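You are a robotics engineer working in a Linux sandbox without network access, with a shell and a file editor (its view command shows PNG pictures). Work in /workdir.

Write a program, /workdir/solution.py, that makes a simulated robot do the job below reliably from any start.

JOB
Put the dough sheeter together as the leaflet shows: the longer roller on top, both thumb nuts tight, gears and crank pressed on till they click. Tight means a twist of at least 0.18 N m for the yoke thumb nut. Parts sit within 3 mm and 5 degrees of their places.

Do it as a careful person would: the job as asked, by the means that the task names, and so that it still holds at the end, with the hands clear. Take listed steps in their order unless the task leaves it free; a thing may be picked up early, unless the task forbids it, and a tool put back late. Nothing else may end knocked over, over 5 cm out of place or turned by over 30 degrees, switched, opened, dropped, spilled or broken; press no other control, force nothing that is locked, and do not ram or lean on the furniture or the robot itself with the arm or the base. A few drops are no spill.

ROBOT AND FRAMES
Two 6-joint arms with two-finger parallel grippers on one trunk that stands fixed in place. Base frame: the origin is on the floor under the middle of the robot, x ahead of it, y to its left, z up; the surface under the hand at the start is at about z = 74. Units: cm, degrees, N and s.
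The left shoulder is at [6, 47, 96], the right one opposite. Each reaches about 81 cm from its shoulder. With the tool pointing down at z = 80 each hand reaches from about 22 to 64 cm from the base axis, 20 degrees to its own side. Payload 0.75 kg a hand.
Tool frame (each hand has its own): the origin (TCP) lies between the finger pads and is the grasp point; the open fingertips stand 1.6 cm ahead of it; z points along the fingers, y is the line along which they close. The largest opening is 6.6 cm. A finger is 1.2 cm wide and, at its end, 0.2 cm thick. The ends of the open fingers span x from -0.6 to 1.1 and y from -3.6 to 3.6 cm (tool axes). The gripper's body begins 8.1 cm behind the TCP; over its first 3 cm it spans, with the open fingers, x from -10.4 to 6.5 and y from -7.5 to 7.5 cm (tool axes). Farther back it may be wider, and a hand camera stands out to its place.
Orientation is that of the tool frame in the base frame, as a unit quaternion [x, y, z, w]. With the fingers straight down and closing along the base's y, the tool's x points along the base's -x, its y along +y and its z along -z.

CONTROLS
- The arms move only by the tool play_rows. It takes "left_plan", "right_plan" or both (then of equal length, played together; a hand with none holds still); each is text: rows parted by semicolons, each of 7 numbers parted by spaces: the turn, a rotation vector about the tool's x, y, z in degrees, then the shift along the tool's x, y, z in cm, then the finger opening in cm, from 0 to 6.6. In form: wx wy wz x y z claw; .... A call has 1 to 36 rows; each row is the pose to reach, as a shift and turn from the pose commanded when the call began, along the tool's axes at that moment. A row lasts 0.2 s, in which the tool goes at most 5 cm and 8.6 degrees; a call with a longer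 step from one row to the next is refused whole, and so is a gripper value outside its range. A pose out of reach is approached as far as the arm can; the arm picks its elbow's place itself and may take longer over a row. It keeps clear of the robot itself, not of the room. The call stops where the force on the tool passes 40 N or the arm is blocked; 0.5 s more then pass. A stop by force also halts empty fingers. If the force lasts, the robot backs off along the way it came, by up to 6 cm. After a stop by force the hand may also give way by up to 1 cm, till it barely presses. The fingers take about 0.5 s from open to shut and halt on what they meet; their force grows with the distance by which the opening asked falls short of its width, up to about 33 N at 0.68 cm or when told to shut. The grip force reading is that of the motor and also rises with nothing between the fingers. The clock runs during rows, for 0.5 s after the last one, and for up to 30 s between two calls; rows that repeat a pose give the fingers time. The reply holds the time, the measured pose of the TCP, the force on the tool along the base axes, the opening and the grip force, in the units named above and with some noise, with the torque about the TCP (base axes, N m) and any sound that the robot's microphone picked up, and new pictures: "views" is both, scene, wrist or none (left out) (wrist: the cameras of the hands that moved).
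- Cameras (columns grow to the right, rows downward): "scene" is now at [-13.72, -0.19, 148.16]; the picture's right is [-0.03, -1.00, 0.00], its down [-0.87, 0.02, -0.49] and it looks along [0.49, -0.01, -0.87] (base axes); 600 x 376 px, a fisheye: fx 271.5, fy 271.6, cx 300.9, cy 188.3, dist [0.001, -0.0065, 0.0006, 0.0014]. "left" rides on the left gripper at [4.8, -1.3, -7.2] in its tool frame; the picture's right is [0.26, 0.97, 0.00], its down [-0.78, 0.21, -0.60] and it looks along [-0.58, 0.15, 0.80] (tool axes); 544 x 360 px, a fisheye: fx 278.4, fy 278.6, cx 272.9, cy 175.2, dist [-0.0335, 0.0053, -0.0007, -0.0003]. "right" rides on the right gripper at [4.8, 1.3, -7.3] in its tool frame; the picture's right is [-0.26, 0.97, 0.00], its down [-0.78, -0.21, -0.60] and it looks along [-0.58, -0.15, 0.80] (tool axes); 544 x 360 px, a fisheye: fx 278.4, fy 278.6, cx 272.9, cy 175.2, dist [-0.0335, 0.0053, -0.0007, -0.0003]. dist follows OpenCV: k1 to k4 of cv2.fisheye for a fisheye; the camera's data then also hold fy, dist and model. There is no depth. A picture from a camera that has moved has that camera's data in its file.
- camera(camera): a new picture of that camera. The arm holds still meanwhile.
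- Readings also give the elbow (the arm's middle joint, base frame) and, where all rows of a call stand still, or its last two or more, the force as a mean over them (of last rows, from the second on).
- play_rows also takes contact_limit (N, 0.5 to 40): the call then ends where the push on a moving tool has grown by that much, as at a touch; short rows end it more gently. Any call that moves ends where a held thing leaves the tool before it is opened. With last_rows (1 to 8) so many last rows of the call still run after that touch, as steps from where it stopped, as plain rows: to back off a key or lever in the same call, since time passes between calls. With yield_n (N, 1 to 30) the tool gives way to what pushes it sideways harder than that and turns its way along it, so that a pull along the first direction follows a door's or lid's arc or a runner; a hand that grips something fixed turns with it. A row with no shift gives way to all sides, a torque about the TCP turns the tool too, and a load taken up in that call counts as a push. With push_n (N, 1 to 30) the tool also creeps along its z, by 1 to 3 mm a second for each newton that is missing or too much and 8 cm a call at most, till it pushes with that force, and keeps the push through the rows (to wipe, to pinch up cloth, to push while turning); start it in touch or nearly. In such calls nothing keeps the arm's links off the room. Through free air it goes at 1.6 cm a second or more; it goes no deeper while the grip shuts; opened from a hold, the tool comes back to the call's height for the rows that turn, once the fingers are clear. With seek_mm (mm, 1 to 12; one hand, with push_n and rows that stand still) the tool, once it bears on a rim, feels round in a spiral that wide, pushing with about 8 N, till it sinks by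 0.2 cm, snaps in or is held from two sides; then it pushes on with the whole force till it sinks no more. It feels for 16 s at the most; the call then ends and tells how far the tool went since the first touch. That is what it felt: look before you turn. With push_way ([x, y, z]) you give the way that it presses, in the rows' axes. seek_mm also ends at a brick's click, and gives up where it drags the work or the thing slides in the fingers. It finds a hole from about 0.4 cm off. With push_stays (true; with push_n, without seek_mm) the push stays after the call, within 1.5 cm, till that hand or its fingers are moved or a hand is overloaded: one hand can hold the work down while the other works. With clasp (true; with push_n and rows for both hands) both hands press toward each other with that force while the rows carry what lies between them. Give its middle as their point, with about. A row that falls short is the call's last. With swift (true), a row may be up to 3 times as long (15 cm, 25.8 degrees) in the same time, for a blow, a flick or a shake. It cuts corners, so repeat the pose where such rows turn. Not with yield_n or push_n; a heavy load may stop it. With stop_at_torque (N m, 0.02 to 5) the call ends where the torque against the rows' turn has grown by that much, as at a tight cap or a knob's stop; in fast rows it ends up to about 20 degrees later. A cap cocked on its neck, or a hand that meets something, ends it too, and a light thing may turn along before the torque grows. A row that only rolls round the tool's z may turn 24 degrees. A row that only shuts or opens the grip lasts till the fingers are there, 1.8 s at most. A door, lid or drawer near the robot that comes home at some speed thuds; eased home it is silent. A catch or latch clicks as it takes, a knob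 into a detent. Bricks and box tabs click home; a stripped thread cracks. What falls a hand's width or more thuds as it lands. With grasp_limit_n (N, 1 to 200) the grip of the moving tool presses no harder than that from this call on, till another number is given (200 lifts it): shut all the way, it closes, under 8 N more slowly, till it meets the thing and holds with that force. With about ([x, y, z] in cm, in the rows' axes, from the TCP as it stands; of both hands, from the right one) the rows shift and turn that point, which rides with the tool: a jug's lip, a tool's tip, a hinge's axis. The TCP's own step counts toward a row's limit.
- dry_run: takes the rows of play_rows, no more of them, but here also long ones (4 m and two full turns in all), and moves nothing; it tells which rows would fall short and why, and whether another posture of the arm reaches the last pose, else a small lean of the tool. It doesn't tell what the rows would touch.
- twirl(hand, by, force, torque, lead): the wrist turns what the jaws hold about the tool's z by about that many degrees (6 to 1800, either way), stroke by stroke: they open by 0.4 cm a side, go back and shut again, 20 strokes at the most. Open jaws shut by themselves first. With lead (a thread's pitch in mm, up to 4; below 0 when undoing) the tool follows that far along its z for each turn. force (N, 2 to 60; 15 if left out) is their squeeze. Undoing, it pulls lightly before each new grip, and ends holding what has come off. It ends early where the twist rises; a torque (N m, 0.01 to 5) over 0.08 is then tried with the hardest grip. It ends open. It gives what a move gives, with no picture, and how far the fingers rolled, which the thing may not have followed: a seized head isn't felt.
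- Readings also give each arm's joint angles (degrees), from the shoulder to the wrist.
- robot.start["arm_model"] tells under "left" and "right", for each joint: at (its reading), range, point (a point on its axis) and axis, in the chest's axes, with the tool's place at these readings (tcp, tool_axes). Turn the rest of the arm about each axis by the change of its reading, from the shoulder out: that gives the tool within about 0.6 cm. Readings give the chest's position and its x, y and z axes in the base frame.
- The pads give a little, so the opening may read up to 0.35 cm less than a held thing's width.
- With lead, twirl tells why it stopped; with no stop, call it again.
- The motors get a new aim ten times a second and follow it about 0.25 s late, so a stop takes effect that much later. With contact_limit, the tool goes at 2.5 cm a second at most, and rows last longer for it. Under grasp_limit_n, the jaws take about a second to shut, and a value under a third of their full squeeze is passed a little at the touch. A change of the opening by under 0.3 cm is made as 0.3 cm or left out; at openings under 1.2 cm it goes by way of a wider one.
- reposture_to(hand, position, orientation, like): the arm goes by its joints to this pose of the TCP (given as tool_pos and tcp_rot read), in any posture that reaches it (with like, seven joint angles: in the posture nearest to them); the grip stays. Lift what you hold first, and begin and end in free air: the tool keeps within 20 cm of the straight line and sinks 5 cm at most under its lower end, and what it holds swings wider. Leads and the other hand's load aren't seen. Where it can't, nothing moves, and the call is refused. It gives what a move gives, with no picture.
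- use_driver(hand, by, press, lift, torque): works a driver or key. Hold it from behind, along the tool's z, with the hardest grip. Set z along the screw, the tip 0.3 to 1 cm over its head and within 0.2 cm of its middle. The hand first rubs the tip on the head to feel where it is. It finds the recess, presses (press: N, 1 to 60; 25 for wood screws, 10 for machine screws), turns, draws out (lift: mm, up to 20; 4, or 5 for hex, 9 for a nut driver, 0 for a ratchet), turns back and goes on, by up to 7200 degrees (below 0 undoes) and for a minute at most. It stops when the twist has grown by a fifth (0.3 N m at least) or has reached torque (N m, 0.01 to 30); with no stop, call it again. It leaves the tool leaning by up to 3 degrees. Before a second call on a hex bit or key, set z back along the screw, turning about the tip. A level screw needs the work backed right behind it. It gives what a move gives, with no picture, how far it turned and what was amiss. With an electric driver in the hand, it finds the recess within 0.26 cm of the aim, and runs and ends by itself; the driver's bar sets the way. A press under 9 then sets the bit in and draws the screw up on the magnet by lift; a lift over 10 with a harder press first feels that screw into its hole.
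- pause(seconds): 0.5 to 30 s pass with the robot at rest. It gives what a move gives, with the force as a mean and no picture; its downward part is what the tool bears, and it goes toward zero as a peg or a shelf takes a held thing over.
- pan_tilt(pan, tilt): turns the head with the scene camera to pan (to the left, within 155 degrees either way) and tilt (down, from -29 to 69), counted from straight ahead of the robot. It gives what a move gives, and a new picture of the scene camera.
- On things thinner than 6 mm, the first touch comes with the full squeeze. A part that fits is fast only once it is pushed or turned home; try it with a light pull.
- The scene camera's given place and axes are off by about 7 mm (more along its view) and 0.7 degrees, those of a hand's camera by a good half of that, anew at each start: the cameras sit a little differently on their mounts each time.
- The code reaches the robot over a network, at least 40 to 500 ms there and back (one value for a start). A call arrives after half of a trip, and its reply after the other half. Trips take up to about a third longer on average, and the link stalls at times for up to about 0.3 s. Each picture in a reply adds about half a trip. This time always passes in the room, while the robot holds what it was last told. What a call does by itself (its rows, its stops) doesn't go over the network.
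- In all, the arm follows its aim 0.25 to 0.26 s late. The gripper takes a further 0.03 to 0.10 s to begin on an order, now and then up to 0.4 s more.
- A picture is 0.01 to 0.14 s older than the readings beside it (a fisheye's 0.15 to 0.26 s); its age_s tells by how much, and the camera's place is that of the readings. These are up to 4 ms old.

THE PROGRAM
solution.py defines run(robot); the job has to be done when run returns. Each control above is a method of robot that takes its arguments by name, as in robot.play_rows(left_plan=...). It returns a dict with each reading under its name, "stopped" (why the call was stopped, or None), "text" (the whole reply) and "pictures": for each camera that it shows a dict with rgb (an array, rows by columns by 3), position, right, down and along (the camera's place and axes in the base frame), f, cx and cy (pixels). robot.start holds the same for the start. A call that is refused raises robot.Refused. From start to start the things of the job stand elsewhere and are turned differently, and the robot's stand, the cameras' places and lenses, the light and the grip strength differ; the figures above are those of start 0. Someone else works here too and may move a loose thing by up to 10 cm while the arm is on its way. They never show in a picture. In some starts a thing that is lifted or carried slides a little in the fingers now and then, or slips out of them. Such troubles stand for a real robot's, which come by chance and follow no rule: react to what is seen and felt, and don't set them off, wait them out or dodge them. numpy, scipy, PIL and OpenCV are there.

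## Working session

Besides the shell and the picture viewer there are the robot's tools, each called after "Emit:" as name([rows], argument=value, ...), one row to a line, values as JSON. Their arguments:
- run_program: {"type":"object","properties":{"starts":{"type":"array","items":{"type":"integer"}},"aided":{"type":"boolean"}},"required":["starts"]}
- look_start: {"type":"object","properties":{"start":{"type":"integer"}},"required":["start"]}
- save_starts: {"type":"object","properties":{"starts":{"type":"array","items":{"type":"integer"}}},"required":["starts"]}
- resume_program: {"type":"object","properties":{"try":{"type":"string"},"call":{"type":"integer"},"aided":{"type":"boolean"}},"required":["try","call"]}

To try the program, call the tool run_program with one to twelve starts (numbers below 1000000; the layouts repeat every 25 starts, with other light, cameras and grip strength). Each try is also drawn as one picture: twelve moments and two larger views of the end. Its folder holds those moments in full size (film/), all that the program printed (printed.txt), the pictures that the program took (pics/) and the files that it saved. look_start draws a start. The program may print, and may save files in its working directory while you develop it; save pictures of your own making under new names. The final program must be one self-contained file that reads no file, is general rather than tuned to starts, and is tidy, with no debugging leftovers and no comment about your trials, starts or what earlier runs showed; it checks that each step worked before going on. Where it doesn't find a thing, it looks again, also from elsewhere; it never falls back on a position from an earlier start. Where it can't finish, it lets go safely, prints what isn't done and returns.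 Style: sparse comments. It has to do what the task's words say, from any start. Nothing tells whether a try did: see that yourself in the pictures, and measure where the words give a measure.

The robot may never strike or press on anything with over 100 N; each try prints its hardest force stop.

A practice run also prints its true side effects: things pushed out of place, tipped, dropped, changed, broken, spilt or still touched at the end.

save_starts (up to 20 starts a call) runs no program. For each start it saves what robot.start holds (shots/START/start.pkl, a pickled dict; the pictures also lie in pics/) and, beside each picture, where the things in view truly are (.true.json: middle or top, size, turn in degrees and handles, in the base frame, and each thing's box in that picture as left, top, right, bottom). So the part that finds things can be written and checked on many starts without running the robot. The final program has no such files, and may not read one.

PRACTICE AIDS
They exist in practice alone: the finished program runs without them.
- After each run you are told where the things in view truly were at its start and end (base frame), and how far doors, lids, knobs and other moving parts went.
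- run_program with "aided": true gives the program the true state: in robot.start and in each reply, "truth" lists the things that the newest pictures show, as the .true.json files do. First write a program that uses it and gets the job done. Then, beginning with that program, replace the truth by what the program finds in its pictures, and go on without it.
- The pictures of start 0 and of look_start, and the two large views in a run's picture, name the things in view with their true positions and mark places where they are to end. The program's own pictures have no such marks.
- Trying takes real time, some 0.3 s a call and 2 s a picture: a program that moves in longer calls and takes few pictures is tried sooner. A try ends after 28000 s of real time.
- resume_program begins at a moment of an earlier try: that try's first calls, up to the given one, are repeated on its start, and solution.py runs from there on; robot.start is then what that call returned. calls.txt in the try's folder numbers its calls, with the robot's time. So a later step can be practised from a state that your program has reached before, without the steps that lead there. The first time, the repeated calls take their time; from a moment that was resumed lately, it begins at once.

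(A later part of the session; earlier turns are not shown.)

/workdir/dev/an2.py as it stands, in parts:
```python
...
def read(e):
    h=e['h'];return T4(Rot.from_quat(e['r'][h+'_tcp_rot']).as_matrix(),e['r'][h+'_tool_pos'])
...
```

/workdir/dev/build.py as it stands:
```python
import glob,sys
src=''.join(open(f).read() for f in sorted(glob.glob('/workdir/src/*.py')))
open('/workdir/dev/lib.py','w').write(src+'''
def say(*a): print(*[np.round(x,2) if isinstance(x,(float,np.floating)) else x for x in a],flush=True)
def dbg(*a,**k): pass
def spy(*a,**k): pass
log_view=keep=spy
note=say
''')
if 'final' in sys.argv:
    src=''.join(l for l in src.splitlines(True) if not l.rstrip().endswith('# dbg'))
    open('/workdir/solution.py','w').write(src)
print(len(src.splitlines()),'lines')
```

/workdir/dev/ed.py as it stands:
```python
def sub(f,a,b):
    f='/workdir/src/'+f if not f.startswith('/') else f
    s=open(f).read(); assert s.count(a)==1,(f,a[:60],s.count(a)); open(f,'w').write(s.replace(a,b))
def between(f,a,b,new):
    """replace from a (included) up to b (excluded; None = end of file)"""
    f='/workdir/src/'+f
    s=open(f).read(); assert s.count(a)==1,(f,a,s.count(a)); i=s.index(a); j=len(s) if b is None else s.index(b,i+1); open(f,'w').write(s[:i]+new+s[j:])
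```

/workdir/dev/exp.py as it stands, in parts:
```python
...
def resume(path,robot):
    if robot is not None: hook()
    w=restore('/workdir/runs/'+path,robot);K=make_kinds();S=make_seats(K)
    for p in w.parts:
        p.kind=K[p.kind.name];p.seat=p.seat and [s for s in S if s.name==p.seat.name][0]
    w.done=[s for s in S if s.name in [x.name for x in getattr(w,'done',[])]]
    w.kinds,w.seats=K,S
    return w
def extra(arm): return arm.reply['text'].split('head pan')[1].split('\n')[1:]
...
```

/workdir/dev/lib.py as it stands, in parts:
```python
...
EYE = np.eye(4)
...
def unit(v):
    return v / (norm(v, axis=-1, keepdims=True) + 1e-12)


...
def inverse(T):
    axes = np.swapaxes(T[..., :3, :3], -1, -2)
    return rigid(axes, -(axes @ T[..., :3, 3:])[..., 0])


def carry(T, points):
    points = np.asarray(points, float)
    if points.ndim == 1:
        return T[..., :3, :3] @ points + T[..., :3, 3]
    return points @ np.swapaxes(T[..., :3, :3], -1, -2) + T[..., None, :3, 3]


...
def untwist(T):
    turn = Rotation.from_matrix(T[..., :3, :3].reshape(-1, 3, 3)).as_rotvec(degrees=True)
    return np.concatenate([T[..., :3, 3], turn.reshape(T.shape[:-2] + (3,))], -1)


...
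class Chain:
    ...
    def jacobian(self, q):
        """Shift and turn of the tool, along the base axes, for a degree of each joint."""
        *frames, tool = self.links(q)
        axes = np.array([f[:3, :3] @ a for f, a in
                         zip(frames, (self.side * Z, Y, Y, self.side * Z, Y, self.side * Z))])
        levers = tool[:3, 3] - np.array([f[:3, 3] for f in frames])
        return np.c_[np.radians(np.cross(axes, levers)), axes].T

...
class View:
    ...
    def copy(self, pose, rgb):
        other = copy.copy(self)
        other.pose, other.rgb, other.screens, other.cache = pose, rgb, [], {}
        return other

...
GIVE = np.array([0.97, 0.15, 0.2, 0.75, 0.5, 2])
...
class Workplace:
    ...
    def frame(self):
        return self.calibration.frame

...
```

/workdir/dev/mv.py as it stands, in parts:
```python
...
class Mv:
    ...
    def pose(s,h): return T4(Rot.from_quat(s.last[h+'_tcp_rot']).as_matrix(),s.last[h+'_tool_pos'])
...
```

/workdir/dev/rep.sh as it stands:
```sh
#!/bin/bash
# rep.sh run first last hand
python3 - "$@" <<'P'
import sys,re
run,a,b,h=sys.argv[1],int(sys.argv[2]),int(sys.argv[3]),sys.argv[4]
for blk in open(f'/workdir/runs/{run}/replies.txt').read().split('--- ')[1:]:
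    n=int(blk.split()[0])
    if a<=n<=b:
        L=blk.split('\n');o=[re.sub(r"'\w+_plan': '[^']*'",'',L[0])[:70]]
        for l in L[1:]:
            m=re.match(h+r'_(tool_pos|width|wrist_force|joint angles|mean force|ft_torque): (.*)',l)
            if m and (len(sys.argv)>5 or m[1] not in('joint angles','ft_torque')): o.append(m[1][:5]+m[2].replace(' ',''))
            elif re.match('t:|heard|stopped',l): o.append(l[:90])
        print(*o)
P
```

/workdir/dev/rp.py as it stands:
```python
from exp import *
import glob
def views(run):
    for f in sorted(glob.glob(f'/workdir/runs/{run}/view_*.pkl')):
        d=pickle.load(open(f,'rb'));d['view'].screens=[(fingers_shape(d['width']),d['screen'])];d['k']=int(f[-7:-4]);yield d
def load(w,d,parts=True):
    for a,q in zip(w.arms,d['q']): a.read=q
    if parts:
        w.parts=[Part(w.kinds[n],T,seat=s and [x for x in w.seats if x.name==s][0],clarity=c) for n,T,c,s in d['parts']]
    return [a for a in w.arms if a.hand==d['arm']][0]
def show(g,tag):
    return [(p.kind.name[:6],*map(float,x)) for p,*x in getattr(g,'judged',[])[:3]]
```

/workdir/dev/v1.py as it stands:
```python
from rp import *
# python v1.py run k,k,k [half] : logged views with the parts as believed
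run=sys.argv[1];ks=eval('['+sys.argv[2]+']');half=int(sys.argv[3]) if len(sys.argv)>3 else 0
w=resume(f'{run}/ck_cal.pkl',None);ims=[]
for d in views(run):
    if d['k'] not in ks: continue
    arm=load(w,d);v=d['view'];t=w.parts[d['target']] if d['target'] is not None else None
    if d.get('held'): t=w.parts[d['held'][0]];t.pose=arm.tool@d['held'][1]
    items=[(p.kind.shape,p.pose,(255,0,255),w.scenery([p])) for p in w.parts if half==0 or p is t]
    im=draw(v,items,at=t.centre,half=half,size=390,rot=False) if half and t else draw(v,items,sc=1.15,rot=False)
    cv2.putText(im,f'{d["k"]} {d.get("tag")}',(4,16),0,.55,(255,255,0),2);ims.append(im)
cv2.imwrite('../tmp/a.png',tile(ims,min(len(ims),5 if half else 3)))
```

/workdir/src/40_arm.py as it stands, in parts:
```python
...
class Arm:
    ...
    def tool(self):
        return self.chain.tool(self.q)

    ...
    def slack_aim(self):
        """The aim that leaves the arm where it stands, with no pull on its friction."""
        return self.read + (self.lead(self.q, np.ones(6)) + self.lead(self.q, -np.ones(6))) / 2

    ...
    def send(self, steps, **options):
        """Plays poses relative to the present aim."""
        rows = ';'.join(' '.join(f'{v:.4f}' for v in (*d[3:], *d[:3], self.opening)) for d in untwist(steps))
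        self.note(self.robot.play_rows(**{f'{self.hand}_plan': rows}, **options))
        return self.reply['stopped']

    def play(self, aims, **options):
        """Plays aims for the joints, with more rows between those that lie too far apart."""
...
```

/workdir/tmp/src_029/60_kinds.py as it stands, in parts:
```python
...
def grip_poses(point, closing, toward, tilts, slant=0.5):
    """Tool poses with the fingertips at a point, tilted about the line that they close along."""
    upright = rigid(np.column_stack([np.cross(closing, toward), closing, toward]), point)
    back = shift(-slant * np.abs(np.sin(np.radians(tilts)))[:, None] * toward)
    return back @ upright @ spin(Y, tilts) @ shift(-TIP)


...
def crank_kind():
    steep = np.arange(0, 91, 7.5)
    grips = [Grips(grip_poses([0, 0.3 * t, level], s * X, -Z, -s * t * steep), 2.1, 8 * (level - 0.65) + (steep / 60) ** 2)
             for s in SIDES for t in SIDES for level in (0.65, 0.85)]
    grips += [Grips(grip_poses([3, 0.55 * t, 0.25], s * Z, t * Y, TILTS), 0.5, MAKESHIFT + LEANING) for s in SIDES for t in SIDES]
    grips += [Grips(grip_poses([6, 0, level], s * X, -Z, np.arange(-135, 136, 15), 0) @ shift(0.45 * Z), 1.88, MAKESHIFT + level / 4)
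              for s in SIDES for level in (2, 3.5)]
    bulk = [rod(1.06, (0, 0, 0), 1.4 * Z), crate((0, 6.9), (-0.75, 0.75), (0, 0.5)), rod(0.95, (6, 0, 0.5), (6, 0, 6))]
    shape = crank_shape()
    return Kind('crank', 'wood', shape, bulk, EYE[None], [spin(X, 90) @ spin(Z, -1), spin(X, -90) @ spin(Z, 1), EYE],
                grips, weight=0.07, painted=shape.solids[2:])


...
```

```bash
cd /workdir/runs; sed -n '/^white gear cost/,$p' 030_start3/log.txt | grep -v -E "view|frame|hover|checkp" | cut -c1-150 | head -120
```

```text
white gear cost 0.03 right direct [ 53.47 -17.23  75.1 ] t 1602.9 call 636
  at part [-0.03 -0.12 -0.09  0.08 -0.06 -0.05] open 4.46
  width 1.97 of 2.06 z [ 0.08  0.11 -0.99] [2.5 1.3 6.3]
  hold  [-0.01 -0.01 -0.01 -0.1   0.07  0.27] q 0.66 | loose [ 0.01 -0.   -0.05 -0.49  0.39  0.21] 0.66
  hold  [ 0.01 -0.    0.   -0.11 -0.01 -0.15] q 0.66 | loose [ 0.02  0.   -0.02 -0.61 -0.05 -0.36] 0.66
  short 0.0 z [-0.08  0.99 -0.11] right
  lined up [ 0.02 -2.36 -0.02  0.38 -0.05  0.36]
  feel 2.0 left 1.57 [ 0.09 -1.57 -0.03  0.03  0.2  -0.14] [-0.8 -1.6 -2.8]
  press 9 [-1.62  7.84  1.93] [-0.07 -0.08 -0.03 -0.14  0.37  0.16] []
  press 16 [-0.6  17.15  1.62] [-0.07 -0.05 -0.01 -0.13  0.36  0.16] []
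SETBACK white gear the white gear did not click call 657
  hold  [ 0.04  0.01 -0.01  0.12  0.29 -1.88] q 0.63 | loose [ 0.08  0.04 -0.12  0.76  1.3  -1.95] 0.66
  short 0.0 z [ 0.03  0.99 -0.13] right
  lined up [ 0.01 -2.38 -0.11  0.11 -0.4   0.18]
  feel 2.0 left 1.48 [-0.11 -1.48 -0.05 -0.04  0.17  0.3 ] [-3.4 -1.3  2.1]
  press 9 [-3.77  6.89  2.78] [-0.1  -0.04  0.03  0.01  0.18  0.17] []
  press 16 [-3.7  14.57  2.54] [-0.09  0.04 -0.    0.07  0.08 -0.15] []
  down -0.1 [-0.06  0.1   0.04  0.09 -0.09 -0.28] [ 0.   0.1 -5.3]
  seated [ 0.05 -0.08  0.13  0.58  0.28  1.1 ] 0.71
red gear cost 0.0 right direct [ 34.94 -30.53  75.09] t 1672.9 call 674
  at part [ 0.06 -0.07  0.07 -0.1  -0.22 -0.45] open 4.46
  width 1.97 of 2.06 z [ 0. -0. -1.] [0.  0.1 4.7]
  hold  [-0.01  0.   -0.   -0.09 -0.    0.1 ] q 0.66 | loose [ 0.02  0.01 -0.02  0.05 -1.33 -0.03] 0.66
  hold  [ 0.01 -0.   -0.   -0.06  0.04  0.01] q 0.67 | loose [ 0.02  0.   -0.03  0.04  0.29  0.03] 0.68
  short 0.0 z [-0.  1.  0.] right
  lined up [-0.06 -3.91 -0.04  0.13  0.35  0.17]
  feel 3.5 left 2.94 [-0.07 -2.94 -0.05  0.03  0.21  0.32] [-4.1 -2.   1.6]
  feel 0.95 left 0.35 [ 0.04 -0.35 -0.02 -0.08  0.01  0.04] [-4.  -1.6  2.8]
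  press 9 [-1.42  9.02  0.89] [-0.04  0.02  0.02  0.05 -0.14  0.  ] []
  press 16 [-2.06 16.12  0.96] [-0.06  0.04  0.02  0.07 -0.39  0.03] []
SETBACK red gear the red gear did not click call 693
  hold  [-0.    0.02 -0.   -0.13  0.15 -0.09] q 0.66 | loose [ 0.    0.01 -0.02 -0.6   0.7  -0.12] 0.67
  short 0.0 z [0. 1. 0.] right
  lined up [ 0.05 -3.89  0.04  0.3  -0.4  -0.24]
  feel 3.5 left 3.27 [ 0.18 -3.27 -0.06  0.05  0.23 -0.32] [-5.3 -3.7  2.9]
  feel 3.5 left 3.05 [ 0.17 -3.05 -0.01 -0.08  0.14 -0.14] [-1.9 -0.6 -3. ]
  feel 0.95 left 0.53 [ 0.03 -0.53 -0.01 -0.14  0.41 -0.05] [-3.1 -1.7  3.1]
  press 9 [ 0.42  9.25 -0.27] [-0.03 -0.01  0.02  0.15  0.04  0.12] []
  press 16 [ 1.21 18.81  0.07] [-0.03  0.03  0.03  0.09  0.27  0.28] []
SETBACK red gear the red gear did not click call 709
  hold  [-0.02 -0.01 -0.   -0.04 -0.22  0.01] q 0.64 | loose [-0.01 -0.01 -0.01 -0.43 -1.56 -0.1 ] 0.66
  short 0.0 z [0.   1.   0.01] right
  lined up [-0.04 -3.86  0.04  0.32 -0.27 -0.03]
  feel 3.5 left 2.93 [-0.02 -2.93 -0.01  0.29  0.12  0.11] [-4.1 -0.7  2.3]
  feel 0.95 left 0.49 [ 0.04 -0.49 -0.01  0.37  0.17  0.07] [-3.9 -2.7  1.9]
  press 9 [-3.71  6.73  2.01] [-0.   -0.07 -0.02  0.03  0.3   0.21] []
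  press 16 [-0.76 16.76  0.6 ] [-0.01  0.01 -0.01  0.04  0.45  0.17] []
  down -0.04 [-0.04  0.04  0.03  0.01  0.73  0.23] [-0.7  0.6 -3.3]
  seated [-0.01  0.05  0.11  0.53 -0.02 -0.26] 0.69
crank cost 0.39 right direct [ 46.97 -45.13  75.01] t 1773.9 call 728
  at part [ 0.02 -0.08  0.03  0.03 -0.42  0.13] open 4.5
  width 2.08 of 2.1 z [-0.06 -0.79 -0.61] [-3.1 -1.4  2.6]
  hold  [-0.01  0.03  0.02 -0.3  -0.02  0.09] q 0.67 | loose [-0.07 -0.    0.18  1.03  0.29  0.65] 0.69
  hold  [-0.02 -0.    0.01 -0.05 -0.22  0.03] q 0.66 | loose [-0.06 -0.03  0.11  1.04 -0.16  0.42] 0.68
  short 0.0 z [ 0.01  0.79 -0.61] right
  lined up [-0.09 -1.54 -0.03  0.01 -0.06  0.05]
SETBACK crank the right arm stopped: stopped in row 5 (right hand): the held thing left the tool; the commanded pose is now the measured one call 744
crank cost 0.39 right direct [ 50.95 -18.77  75.01] t 1829.4 call 750
  at part [ 0.02  0.01 -0.01  0.08 -0.26  0.07] open 4.5
  width 2.08 of 2.1 z [-0.44  0.66 -0.61] [-1.  -0.8  2.6]
  hold  [-0.03  0.03  0.02 -0.28  0.27  0.06] q 0.67 | loose [-0.05  0.01  0.08  0.21  0.6   0.35] 0.68
  hold  [-0.01  0.02  0.02 -0.46  0.5   1.45] q 0.64 | loose [-0.04 -0.    0.08 -0.16  1.54  2.16] 0.65
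  short 0.0 z [ 0.59  0.8  -0.15] right
  lined up [ 0.04 -1.88  0.05 -0.16  0.06 -0.04]
  feel 1.3 left 1.08 [ 0.2  -1.08 -0.11 -0.15  0.2  -0.29] [-4.2 -4.1  1.9]
  feel 1.3 left 0.72 [ 0.12 -0.72 -0.02  0.   -0.03 -0.15] [-0.2 -0.4 -3.7]
  press 9 [-1.09  9.11  1.65] [ 0.02 -0.04 -0.04  0.17 -0.04 -0.45] []
  press 16 [-2.22 15.99  1.16] [-0.02  0.06 -0.04  0.17 -0.02 -0.62] ['snap']
  down -0.03 [ 0.05  0.03 -0.01  0.01 -0.34 -0.87] [ 0.5 -1.  -0.9]
  seated [ 0.01  0.02  0.03 -0.07  0.36 -1.7 ] 0.33
DONE
```

```bash
cd /workdir/runs; ../dev/rep.sh 030_start3 652 658 right j | cut -c1-330;  ../dev/rep.sh 030_start3 668 671 right j | cut -c1-330; ../dev/rep.sh 030_start3 691 693 right j | cut -c1-330; ../dev/rep.sh 030_start3 723 725 right j | cut -c1-330; ../dev/rep.sh 030_start3 742 745 right | cut -c1-330; grep -h -E "press|down" 030_start[25]/log.txt | tail -32 | grep -E "press" | cut -c1-100
```

```text
652 play_rows {} t: 1641.6 tool_[49.36,-12.22,81.55] wrist[-0.8,-1.6,-2.8] ft_to[0.0,0.01,0.07] width1.97 joint[18.3,57.9,0.0,81.2,93.5,76.8,-103.8]
653 play_rows {} t: 1643.4 tool_[49.29,-10.96,81.49] wrist[-4.2,-1.5,1.5] ft_to[0.02,-0.02,0.11] width1.97 joint[19.7,58.4,0.0,80.0,94.2,75.7,-103.1]
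654 play_rows {} t: 1644.8 tool_[49.22,-10.72,81.56] wrist[1.2,-8.3,-2.6] mean [1.62,-7.84,-1.93] ft_to[0.05,-0.02,-0.04] width1.97 joint[20.0,58.4,0.0,79.8,94.2,75.7,-102.8]
655 play_rows {} t: 1646.2 tool_[49.23,-10.68,81.57] wrist[-0.5,-18.1,-0.6] mean [0.6,-17.15,-1.62] ft_to[-0.06,-0.03,-0.07] width1.97 joint[20.0,58.4,0.0,79.8,94.2,75.7,-102.8]
656 play_rows {} t: 1647.5 tool_[49.27,-10.81,81.54] wrist[-1.6,-0.4,-0.2] mean [1.1,-19.74,-0.64] ft_to[0.02,-0.02,-0.04] width1.97 joint[19.9,58.4,0.0,79.8,94.1,75.6,-102.6] stopped in row 4 (right hand): the arm was blocked; the commanded pose is now the measured
657 play_rows {} t: 1648.3 tool_[49.29,-10.81,81.56] wrist[0.0,-0.2,-4.3] ft_to[-0.04,-0.01,0.05] width1.97 joint[19.9,58.4,0.0,79.8,94.1,75.6,-102.6]
658 play_rows {} t: 1650.5 tool_[49.63,-14.35,82.6] wrist[4.7,1.8,-3.4] mean [4.67,1.52,-3.86] ft_to[-0.03,0.01,-0.14] width1.97 joint[15.7,56.2,0.0,83.0,92.1,79.1,-105.4]
668 play_rows {} t: 1666.2 tool_[48.62,-10.71,81.79] wrist[4.2,-7.7,-3.0] mean [3.77,-6.89,-2.78] ft_to[0.03,-0.01,0.06] width1.97 joint[21.0,54.5,0.0,88.0,100.7,71.3,-154.6]
669 play_rows {} t: 1667.6 tool_[48.62,-10.63,81.76] wrist[2.8,-15.6,-2.0] mean [3.7,-14.57,-2.54] ft_to[0.07,-0.04,-0.05] width1.97 joint[21.2,54.5,0.0,88.2,101.2,71.1,-155.0]
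670 play_rows {} t: 1668.8 tool_[48.67,-10.54,81.74] wrist[-1.1,-0.5,-0.8] mean [3.43,-19.27,-2.02] ft_to[0.04,0.04,0.03] width1.97 joint[21.2,54.5,0.0,88.3,101.4,70.9,-154.9] heard: snap stopped in row 4 (right hand): the arm was blocked; the commanded pose is now the measured
671 play_rows {} t: 1669.6 tool_[48.64,-10.55,81.81] wrist[0.0,0.1,-5.3] ft_to[-0.29,-0.05,0.03] width1.97 joint[21.2,54.5,0.0,88.3,101.4,71.0,-155.2]
691 play_rows {} t: 1709.7 tool_[48.49,-10.79,84.54] wrist[2.0,-17.9,-0.6] mean [2.06,-16.12,-0.96] ft_to[0.0,-0.03,-0.18] width1.97 joint[20.5,54.7,0.0,87.1,103.2,78.4,90.2]
692 play_rows {} t: 1711.0 tool_[48.53,-10.88,84.54] wrist[-0.2,-0.6,-0.5] mean [2.65,-20.42,-0.85] ft_to[0.05,0.0,0.03] width1.97 joint[20.4,54.6,0.0,87.1,103.1,78.4,90.0] stopped in row 4 (right hand): the arm was blocked; the commanded pose is now the measured
693 play_rows {} t: 1711.9 tool_[48.54,-10.88,84.58] wrist[-0.2,-0.6,-4.0] ft_to[-0.04,-0.01,-0.04] width1.97 joint[20.4,54.6,0.0,87.1,103.2,78.5,90.3]
723 play_rows {} t: 1768.2 tool_[48.75,-10.76,85.1] wrist[-1.1,-18.3,0.1] mean [0.76,-16.76,-0.6] ft_to[-0.08,-0.02,-0.11] width1.97 joint[20.5,54.0,0.0,87.2,103.4,78.0,-160.3]
724 play_rows {} t: 1769.5 tool_[48.73,-10.72,85.12] wrist[0.7,0.5,1.1] mean [3.03,-20.2,0.24] ft_to[0.03,0.02,0.01] width1.97 joint[20.5,53.9,0.0,87.2,103.5,78.0,-160.1] heard: snap stopped in row 4 (right hand): the arm was blocked; the commanded pose is now the measured
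725 play_rows {} t: 1770.3 tool_[48.72,-10.72,85.13] wrist[-0.7,0.6,-3.3] ft_to[-0.2,-0.01,-0.14] width1.97 joint[20.5,53.9,0.0,87.2,103.4,78.0,-159.9]
742 play_rows {} t: 1815.3 tool_[49.43,-14.19,86.14] wrist[-1.2,-1.2,-0.3] width2.08
743 play_rows {} t: 1816.1 tool_[49.21,-13.95,86.1] wrist[-2.4,-0.6,-0.6] width2.08
744 play_rows {} t: 1818.5 tool_[49.31,-13.19,86.0] wrist[1.1,0.6,-0.4] width0.0 stopped in row 5 (right hand): the held thing left the tool; the commanded pose is now the
745 play_rows {, 'grasp_limit_n': 200} t: 1819.3 tool_[49.29,-13.23,85.96] wrist[-0.7,0.0,-0.3] mean [0.31,-0.08,-0.06] width1.0
  press 9 [-0.44  7.67  3.14] [-0.04 -0.12  0.08  0.04  0.1   0.13] []
  press 16 [-1.64 16.33  1.7 ] [-0.05 -0.1   0.05  0.01  0.04  0.14] []
  press 22 [-1.6  22.14  1.61] [-0.05 -0.06  0.02  0.    0.04  0.12] []
  press 9 [-0.81  9.09  1.32] [ 0.01  0.    0.08  0.11  0.09 -0.02] []
  press 16 [-0.09 16.66  0.73] [-0.02  0.01  0.08  0.09  0.07  0.05] []
  press 22 [-1.55 22.53  1.09] [-0.05  0.12  0.03  0.    0.04 -0.01] ['snap']
  press 9 [-0.78  9.42  0.3 ] [ 0.   -0.08  0.    0.12  0.35  0.02] []
  press 16 [-1.52 15.4  -0.24] [-0.05  0.01  0.04  0.14  0.42  0.06] ['snap']
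  press 9 [-2.81  7.64  2.92] [-0.04 -0.01 -0.03  0.03  0.44 -0.07] []
  press 16 [-0.82 17.14  1.4 ] [-0.02  0.04 -0.01  0.08  0.45 -0.14] []
  press 9 [-2.1   8.02  1.4 ] [-0.12  0.    0.06  0.06  0.16  0.  ] []
  press 16 [-2.14 16.17  2.05] [-0.14  0.05  0.06  0.15  0.37 -0.17] []
```

```bash
cd /workdir/runs; for s in 2 5; do sed -n '/^crank cost/,$p' 030_start$s/log.txt | grep -v -E "frame|checkp|^  File|^    |Traceback" | cut -c1-150 | head -48; done
```

```text
crank cost 1.27 right direct [ 44.26 -20.93  75.02] t 1443.0 call 585
  [view 100 table]
  hover [-0.02 -0.    0.02  0.08 -0.03  0.23] 4.74 16
  at part [ 0.03 -0.05  0.02  0.03 -0.1  -0.04] open 4.5
  width 1.63 of 2.1 z [-0.27 -0.25 -0.93] [ 2.2  0.4 10.8]
  [view 101 hold]
  hold  [ 0.1   0.01  0.01  0.12 -0.21  0.06] q 0.72 | loose [ 0.16  0.01  0.03  0.12 -3.06  0.55] 0.75
SETBACK crank the right arm stopped: stopped in row 1 (right hand): the held thing left the tool; the commanded pose is now the measured one call 594
crank cost 1.53 right direct [ 47.89 -21.1   75.01] t 1468.5 call 599
  [view 103 table]
  hover [ 0.14  0.01 -0.01  0.05 -0.07  0.3 ] 12.98 16
  at part [ 0.01 -0.1  -0.04  0.02  0.18 -0.16] open 4.5
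  width 0.0 of 2.1 z [-0.21 -0.32 -0.92] [2.  0.6 1.2]
SETBACK crank the crank is not gripped as meant call 606
crank cost 1.56 right direct [ 48.03 -21.09  75.  ] t 1489.5 call 607
  [view 104 table]
  hover None None 16
crank cost 1.29 right direct [ 48.12 -23.95  75.02] t 1499.8 call 610
  [view 105 table]
  hover [ 0.01 -0.01  0.01  0.04 -0.04 -1.07] 4.86 16
  at part [ 0.    0.03  0.03 -0.02 -0.22 -0.  ] open 4.5
  width 0.0 of 2.1 z [-0.34 -0.18 -0.92] [-0.9  0.1  0.9]
SETBACK crank the crank is not gripped as meant call 616
crank cost 5.92 right direct [ 48.13 -23.96  75.03] t 1512.3 call 617
  [view 106 table]
  hover None None 16
crank cost 3.37 right direct [ 46.53 -26.26  75.03] t 1515.0 call 619
  [view 107 table]
  hover [ 0.37  0.07 -0.03 -0.03 -0.11 -4.86] 12.42 16
  at part [-0.07 -0.04 -0.07  0.11 -0.12  0.03] open 4.5
  width 1.74 of 2.1 z [-0.25 -0.03 -0.97] [-1.2  0.   7.2]
SETBACK crank the right arm stopped: stopped in row 4 (right hand): the held thing left the tool; the commanded pose is now the measured one call 625
crank cost 1.5 right direct [ 46.7  -26.27  75.01] t 1538.5 call 631
  [view 109 table]
  hover [ 0.12 -0.02 -0.    0.01 -0.19  0.09] 13.47 16
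  at part [-0.01 -0.09  0.03  0.    0.08 -0.23] open 4.5
  width 0.0 of 2.1 z [-0.6  -0.05 -0.8 ] [ 7.1  2.9 -1.3]
SETBACK crank the crank is not gripped as meant call 636
crank cost 2.47 right direct [ 46.82 -26.3   75.01] t 1551.7 call 637
  [view 110 table]
  hover None None 15
crank cost 0.39 right direct [ 42.37 -27.3   75.02] t 1566.9 call 643
  [view 112 table]
  hover [ 0.05 -0.12 -0.   -0.09 -0.15 -0.21] 14.12 16
  at part [ 0.06  0.    0.1   0.12 -0.12 -0.04] open 4.5
  width 2.07 of 2.1 z [-0.65  0.46 -0.61] [ 1.8 -0.1  1.1]
  [view 113 hold]
  hold  [ 0.02  0.02  0.01 -0.07  0.06  0.74] q 0.66 | loose [0.   0.01 0.06 0.39 0.24 1.  ] 0.66
crank cost 27.97 right relay [ 60.86 -18.64  75.  ] t 1419.5 call 562
  [view 81 table]
  hover [ 0.07  0.06  0.02 -0.04 -0.08  0.48] 4.11 16
  at part [ 0.15 -0.06  0.05 -0.19 -0.26 -0.05] open 2.9
  width 0.51 of 0.5 z [ 0.28  0.43 -0.86] [-2.8 -0.8  3. ]
  [view 82 hold]
  hold  [ 0.    0.01 -0.01 -0.21 -0.02  0.37] q 0.69 | loose [ 0.02  0.02 -0.04 -0.65 -0.56  0.03] 0.7
  laid [ 43.92 -34.97  75.06] [-0.08  0.07  0.    0.07  0.19 -0.05] [-5.  -1.4  6.6]
  [view 83 table]
crank cost 0.56 right direct [ 43.2  -39.09  75.01] t 1450.2 call 576
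  [view 84 table]
  hover [ 0.01 -0.05  0.02 -0.08  0.09  0.18] 5.28 16
  at part [-0.12 -0.04 -0.05  0.25  0.09 -0.1 ] open 4.5
  width 0.0 of 2.1 z [ 0.55  0.44 -0.71] [-1.6  0.4  0.6]
SETBACK crank the crank is not gripped as meant call 581
crank cost 0.77 right direct [ 43.22 -39.14  75.04] t 1466.9 call 582
  [view 85 table]
  hover None None 16
crank cost 1.56 right direct [ 43.36 -36.54  75.  ] t 1478.6 call 585
  [view 86 table]
  hover [ 0.01  0.01 -0.    0.02  0.1   0.08] 12.46 16
  at part [-0.03  0.07  0.01 -0.04  0.   -0.05] open 4.5
  width 1.72 of 2.1 z [ 0.25  0.09 -0.96] [-5.9 -2.  10.5]
SETBACK crank the right arm stopped: stopped in row 3 (right hand): the held thing left the tool; the commanded pose is now the measured one call 590
crank cost 1.56 right direct [ 43.88 -36.1   75.02] t 1503.4 call 596
  [view 88 table]
  hover [-0.06  0.01 -0.04  0.01  0.14  0.13] 12.34 16
  at part [-0.03 -0.02  0.03 -0.07  0.01 -0.23] open 4.5
  width 1.69 of 2.1 z [ 0.25  0.08 -0.96] [-6.2 -2.2 14.6]
  [view 89 hold]
  hold  [-0.17  0.05  0.01 -0.56 -0.22 -0.21] q 0.63 | loose [-0.31  0.    0.25  0.31  0.96  0.01] 0.7
SETBACK crank the right arm stopped: stopped in row 17 (right hand): the held thing left the tool; the commanded pose is now the measured one call 603
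crank cost 0.39 right direct [ 54.46 -37.09  75.01] t 1532.3 call 608
  [view 91 table]
  hover [-0.14  0.07 -0.01  0.07  0.08 -0.48] 11.29 16
  at part [-0.11 -0.07  0.04 -0.08  0.13  0.1 ] open 4.5
  width 0.0 of 2.1 z [ 0.77 -0.17 -0.61] [-1.7 -0.6  1.7]
SETBACK crank the crank is not gripped as meant call 614
crank cost 0.56 right direct [ 54.33 -37.02  75.  ] t 1551.7 call 615
  [view 92 table]
  hover None None 16
crank cost 1.04 right direct [ 56.08 -38.95  74.99] t 1562.2 call 618
  [view 93 table]
  hover [-0.02 -0.08  0.01  0.03 -0.    0.38] 3.33 16
  at part [-0.06 -0.01  0.01  0.19  0.02 -0.04] open 4.5
  width 0.0 of 2.1 z [ 0.67  0.21 -0.71] [-2.3 -0.9  1.5]
SETBACK crank the crank is not gripped as meant call 625
crank cost 1.39 right direct [ 56.06 -39.02  75.  ] t 1590.0 call 626
```

```bash
cd /workdir/runs; ../dev/rep.sh 030_start2 589 593 right | cut -c1-230; ../dev/rep.sh 030_start5 598 602 right | cut -c1-230; cd ../dev; python v1.py 030_start2 101,113 90; cp ../tmp/a.png ../tmp/b.png;  python v1.py 030_start5 88,89 90; python -c "
import cv2,numpy as np
cv2.imwrite('../tmp/a.png',cv2.resize(np.hstack([cv2.imread('../tmp/b.png'),cv2.imread('../tmp/a.png')]),None,fx=1.25,fy=1.25))"
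```

```text
589 play_rows {, 'contact_limit': 20} t: 1457.1 tool_[45.46,-24.24,76.96] wrist[-0.1,0.5,1.6] width4.48
590 play_rows {} t: 1457.9 tool_[45.41,-24.27,76.87] wrist[0.4,0.6,0.9] width4.48
591 play_rows {, 'grasp_limit_n': 200} t: 1458.9 tool_[45.57,-24.14,77.1] wrist[2.2,0.4,10.8] mean [1.99,1.19,8.54] width1.63
592 play_rows {} t: 1461.1 tool_[46.68,-23.18,81.99] wrist[0.2,0.0,-2.6] mean [0.51,-0.02,-2.7] width1.63
593 camera {'camera': 'right'}
598 camera {'camera': 'right'}
599 play_rows {, 'contact_limit': 20} t: 1513.9 tool_[44.8,-32.13,77.04] wrist[-2.3,-1.3,1.6] width4.51
600 play_rows {, 'grasp_limit_n': 200} t: 1515.5 tool_[45.15,-32.02,77.29] wrist[-6.2,-2.2,14.6] mean [-5.59,-2.32,11.5] width1.69
601 play_rows {} t: 1518.1 tool_[43.73,-32.36,82.37] wrist[2.7,1.4,-3.9] mean [2.62,1.12,-3.2] width1.63
602 camera {'camera': 'right'}
```

View /workdir/tmp/a.png

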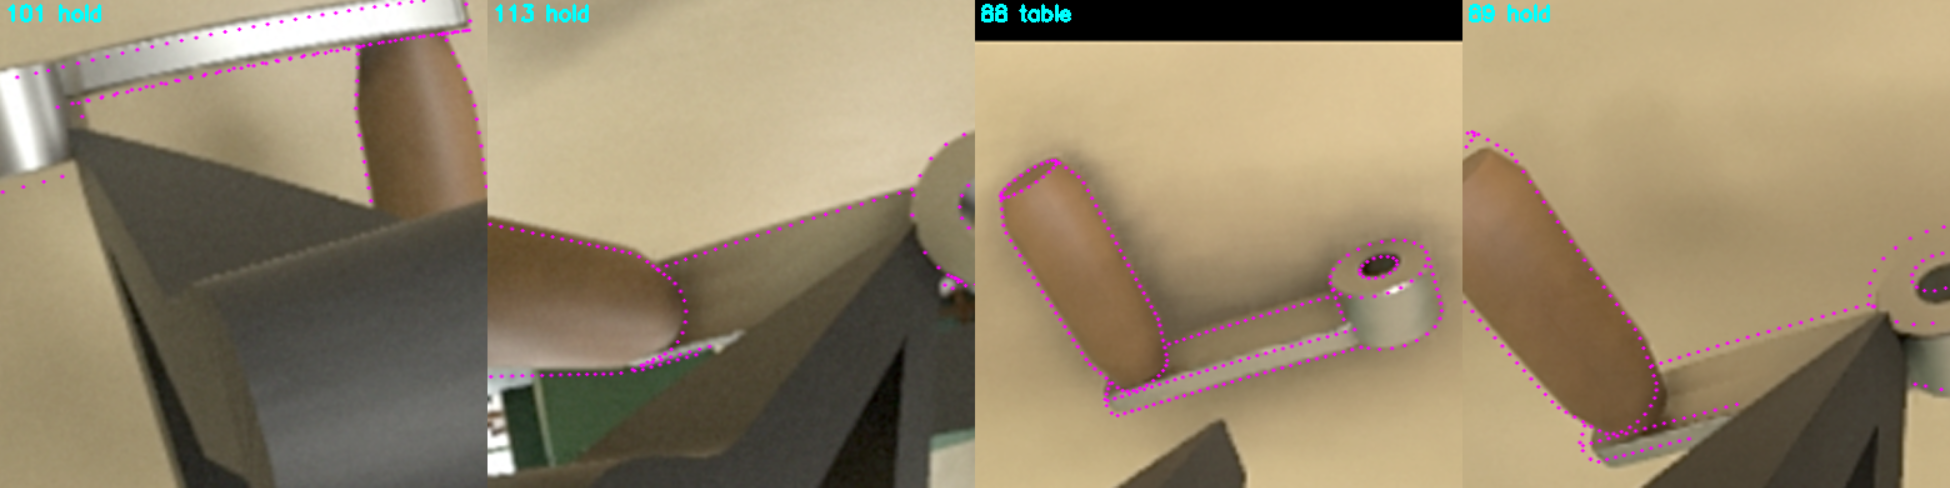

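```bash
cd /workdir/dev; python - <<'E'
from ed import *
sub('60_kinds.py',"grip_poses([0, 0.3 * t, level], s * X","grip_poses([0, -0.35 * t, level], s * X")
E
python build.py; cat > ../solution.py <<'E'
import sys; sys.path.insert(0,'/workdir/dev')
from exp import *
def run(robot):
    w=resume('030_start3/ck_s12.pkl',robot);arm=w.arms[1];arm.note(robot.start);arm.opening=0;arm.aim=arm.read.copy()
    seat=w.seats[12];way=w.frame[:3,1];at=carry(w.frame,seat.pose[:3,3])
    def rep(tag): print(tag,arm.reply['t'],arm.read,arm.reply.get('right_mean force'),arm.reply['right_wrist_force'],(arm.reply['stopped'] or '')[:70])
    def aim_for(force):
        J=arm.chain.jacobian(arm.q);moment=np.cross(at-arm.tool[:3,3],force)/100
        return arm.slack_aim()+GIVE*(np.degrees(J[:3]).T@force/100+J[3:].T@moment)
    def go(aims,**k):
        try: arm.play(aims,**k)
        except Stopped: pass
    print(aim_for(20*way)-arm.read)
    for f in (27,35):
        a=aim_for(f*way);go([a]*5);rep(f'jump {f}');go([arm.slack_aim()])
    for f in (15,17,18,19,20,21,22):
        a=aim_for(f*way);go([a]*6);rep(f'step {f} {(a-arm.read)[0]:.1f}')
        if arm.reply['stopped']: break
    go([arm.slack_aim()])
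    a=aim_for(14*way);go([a]*3);rep('pre')
    d=untwist(inverse(arm.nominal.tool(a))@arm.nominal.tool(aim_for(20*way)))[:3]
    for n in (22,30):
        arm.send(np.array([EYE]*15),push_n=n,push_way=unit(d).tolist());rep(f'push_n {n}');print(extra(arm))
E
```

```text
2377 lines
```

Emit:
resume_program(try="030_start3", call=671)

```text
start 3: the program ran to its end; ended at 1688 s after 11 calls; force stops 0; side effects: pd gear white is still touched; picture: runs/031_start3/film.png
truly, at the start (base frame, cm): brass bottom bearing middle [33.6, 6.4, 74.7], turned -162.0 degrees; brass bottom bearing middle [60.2, 8.6, 74.7], turned 63.0 degrees; white middle bearing middle [32.8, -1.3, 75.9], turned -161.0 degrees; white middle bearing middle [35.1, 14.6, 75.9], turned -11.0 degrees; black top bearing middle [44.6, 37.1, 75.7], turned 152.0 degrees; black top bearing middle [34.1, 34.5, 75.7], turned -118.0 degrees; lower sheeter roller middle [51.8, 33.9, 76.6], turned -10.0 degrees; upper sheeter roller middle [59.3, 31.8, 76.6], turned 170.0 degrees; green sheeter yoke middle [54.2, -31.7, 74.5], turned -61.0 degrees; green sheeter yoke middle [34.7, -13.3, 74.5], turned 32.0 degrees; yoke thumb nut middle [43.0, -32.5, 74.6], turned -82.0 degrees; yoke thumb nut middle [60.6, -37.6, 74.6], turned -69.0 degrees; white sheeter gear middle [53.3, -17.2, 75.1], turned 6.0 degrees; red sheeter gear middle [34.8, -30.6, 75.1], turned -85.0 degrees; sheeter crank middle [46.9, -45.2, 75.0], turned 175.0 degrees
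truly, at the end (base frame, cm): brass bottom bearing middle [50.0, 7.4, 80.9], turned -90.0 degrees; brass bottom bearing middle [50.0, -7.5, 80.9], turned -90.0 degrees; white middle bearing middle [50.0, 7.4, 83.5], turned -90.0 degrees; white middle bearing middle [50.0, -7.4, 83.5], turned -90.0 degrees; black top bearing middle [50.0, -7.4, 87.0], turned -90.0 degrees; black top bearing middle [50.0, 7.4, 87.0], turned 90.0 degrees; lower sheeter roller middle [50.1, -0.9, 81.5], turned 0.0 degrees; upper sheeter roller middle [50.0, -1.8, 85.3], turned 0.0 degrees; green sheeter yoke middle [50.1, -7.3, 89.3], turned -90.0 degrees; green sheeter yoke middle [50.0, 7.4, 89.3], turned 90.0 degrees; yoke thumb nut middle [47.3, -7.4, 90.4], turned -134.0 degrees; yoke thumb nut middle [47.3, 7.4, 90.4], turned 58.0 degrees; white sheeter gear middle [50.1, -9.8, 81.5], turned 180.0 degrees; red sheeter gear middle [34.8, -30.6, 75.1], turned -85.0 degrees; sheeter crank middle [46.9, -45.2, 75.0], turned 175.0 degrees; dough sheeter leaflet middle [85.6, 0.7, 87.3], turned -101.0 degrees
[ 8.5  -1.29 -0.75  0.38  0.62  0.03]
jump 27 1671.9 [  21.18   54.49   87.95  100.95   70.9  -154.77] [-0.52, -26.3, -8.5] [0.1, 1.4, -2.0] stopped in row 5 (right hand): the arm was blocked; the commanded pose
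jump 35 1674.2 [  21.18   54.51   87.79  100.73   70.91 -154.66] None [-0.2, 1.1, -2.6] stopped in row 5 (right hand): the arm was blocked; the commanded pose
step 15 6.3 1677.0 [  21.21   54.48   87.76  100.72   71.02 -154.79] [0.21, -17.94, -6.7] [-1.0, -19.8, -7.0] 
step 17 7.2 1678.8 [  21.2    54.5    87.68  100.62   71.02 -154.69] [1.02, -19.82, -7.58] [0.8, -20.4, -8.1] 
step 18 7.7 1680.1 [  21.15   54.42   87.77  100.4    70.91 -154.5 ] [0.64, -20.66, -7.36] [0.3, 1.4, -2.5] stopped in row 4 (right hand): the arm was blocked; the commanded pose
pre 1682.3 [  21.19   54.46   87.66  100.44   70.97 -154.59] [2.11, -15.44, -5.61] [2.9, -16.5, -6.6] 
push_n 22 1684.0 [  21.34   54.23   88.88  102.02   70.5  -155.96] [3.25, -18.46, -5.79] [0.0, 1.3, 2.2] stopped in row 6 (right hand): the arm was blocked; the commanded pose
['stops so far: 6', 'stopped in row 6 (right hand): the arm was blocked; the commanded pose is now the measured one']
push_n 30 1687.4 [  22.38   52.26   93.86  109.01   67.38 -160.08] [-2.07, -14.95, 3.82] [0.3, -1.0, 2.1] stopped in row 15 (right hand): the arm was blocked; the commanded pos
['stops so far: 7', 'stopped in row 15 (right hand): the arm was blocked; the commanded pose is now the measured one']
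```

```bash
cd /workdir/runs; grep -B16 -A16 "does not go in" 030_start3/log.txt | grep -v view | cut -c1-150; for s in 1 2 3 5; do echo "start $s: $(grep -c . 030_start$s/log.txt)"; grep -E "cost|tighten" 030_start$s/log.txt | awk '{ if ($1=="tighten") printf "T(%s %s) ", $2, $NF; else {for(i=1;i<=NF;i++) if($i=="cost") printf "%s:%s%s@%d ", substr($(i-1),1,4), int($(i+1)), ($(i+3)=="relay"?"*":""), $(NF-2)} }'; echo; done; grep -h seated 030_start[235]/log.txt | grep -v view | awk '{printf "%s ", $NF}'
```

```text
  hover [ 0.04 -0.   -0.02 -0.05  0.07  0.47] 10.06 16
  at part [ 0.07 -0.06  0.03 -0.05  0.08 -0.3 ] open 4.7
  width 2.24 of 2.3 z [ 0.11  0.6  -0.79] [-3.2 -5.2  2. ]
  hold  [ 0.05  0.    0.01 -0.08 -0.06 -0.25] q 0.55 | loose [ 0.16 -0.02  0.44 -0.28 14.68  0.52] 0.55
  hold  [ 0.    0.03 -0.   -0.05 -0.25  0.01] q 0.54 | loose [-0.01  0.01  0.11 -0.29  1.32  0.27] 0.55
  frame [-0.    0.02  0.02  0.04 -0.02  0.04] q 0.72 235.51
  short -0.0 z [ 0.61  0.   -0.79] right
  lined up [0.04 0.08 7.58 0.18 0.05 0.16]
  feel 7.2 left 7.28 [ 0.26  0.04  7.28 -0.26 -0.63  0.29] [-1.8 -1.   9.2]
  feel 7.2 left 7.29 [ 0.29  0.07  7.29  0.37 -0.73  0.21] [3.3 3.9 3.2]
  feel 7.2 left 7.3 [ 0.27  0.13  7.3   0.42 -0.53 -0.01] [ 2.3  1.4 -0.6]
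  feel 7.2 left 7.29 [ 0.32  0.08  7.29  0.58 -0.5   0.19] [0.6 3.8 2.7]
  feel 7.2 left 7.3 [ 0.47  0.18  7.3   0.39 -0.81 -0.02] [1.7 4.7 3.3]
  feel 7.2 left 7.28 [ 0.37  0.16  7.28  0.65 -0.67  0.09] [4.1 5.4 2.1]
SETBACK right middle bearing the right middle bearing does not go in call 205
  hold  [-0.    0.    0.01 -0.13  0.06 -0.02] q 0.55 | loose [-0.01 -0.01  0.07 -0.37  1.    0.09] 0.56
  frame [ 0.03  0.01  0.02  0.06 -0.07  0.07] q 0.71 236.37
  short -0.0 z [ 0.61  0.01 -0.79] right
  lined up [-0.07 -0.06  7.54 -0.52 -0.06 -0.22]
  feel 7.2 left 7.23 [ 0.19  0.05  7.23 -0.24 -0.79  0.45] [-3.7 -1.6 10.3]
  feel 7.2 left 7.29 [ 0.26  0.16  7.29  0.55 -0.74  0.13] [3.  4.4 1.8]
  feel 7.2 left 7.29 [ 0.32  0.1   7.29  0.81 -0.84  0.16] [2.3 2.4 1.2]
  feel 7.2 left 7.26 [ 0.25  0.04  7.26  0.29 -0.78  0.21] [ 0.5  1.4 -0.1]
  feel 7.2 left 6.38 [-0.26  0.03  6.38 -0.76  0.52  0.24] [-4.7 -2.2  1.3]
  feel 1.7 left 1.12 [-0.11 -0.12  1.12 -1.23 -0.09  0.18] [0.  1.  1.3]
  down 0.19 [-0.08 -0.    0.19 -0.2  -0.33  0.12] [-4.3 -3.1  7. ]
  seated [-0.02  0.01  0.01 -0.07  0.74  0.04] 0.48
== checkpoint s5 after call 226
upper roller cost 2.2 left direct [59.82 31.71 76.58] t 661.8 call 226
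start 1: 143
bear:2@370 bear:4@391 bear:5@402 bear:4@451 roll:2@490 bear:2@536 bear:0@575 roll:9@622 
start 2: 401
bear:6@276 bear:6@306 bear:6@338 roll:1@381 bear:0@425 bear:17*@473 bear:4@500 roll:1@543 bear:0@571 bear:0@605 yoke:4@662 yoke:0@695 nut:1@735 T(left 320) nut:0@1048 T(right 320) gear:0@1329 gear:0@1383 cran:1@1443 cran:1@1468 cran:1@1489 cran:1@1499 cran:5@1512 cran:3@1515 cran:1@1538 cran:2@1551 cran:0@1566 
start 3: 473
bear:4@226 bear:52*@256 bear:49*@278 bear:46*@286 bear:16*@312 bear:6@351 roll:1@390 bear:0@453 bear:1@517 roll:2@661 bear:0@706 bear:13*@745 bear:0@786 yoke:1@827 yoke:0@862 nut:2@907 T(left 140) nut:0@1234 T(right 140) gear:0@1602 gear:0@1672 cran:0@1773 cran:0@1829 
start 5: 419
bear:2@153 bear:2@195 roll:3@230 bear:2@275 bear:0@333 roll:3@419 bear:1@461 bear:12*@514 bear:0@550 yoke:0@589 yoke:0@622 nut:0@665 T(right 140) nut:0@1033 T(right 320) gear:0@1309 gear:0@1355 cran:27*@1419 cran:0@1450 cran:0@1466 cran:1@1478 cran:1@1503 cran:0@1532 cran:0@1551 cran:1@1562 cran:1@1590 cran:0@1600 
0.68 0.62 0.74 0.54 0 0.75 0.71 0.7 0.71 0.71 0.75 0.66 0.68 0.65 0.33 0.68 0.64 0.7 0.43 0.48 0.77 0.61 0.73 0.7 0.73 0.71 0.66 0.71 0.69 0.33 0 0.66 0.53 0.55 0.66 0.62 0.71 0.74 0.72 0.74 0.64 0.7 0.66 
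```

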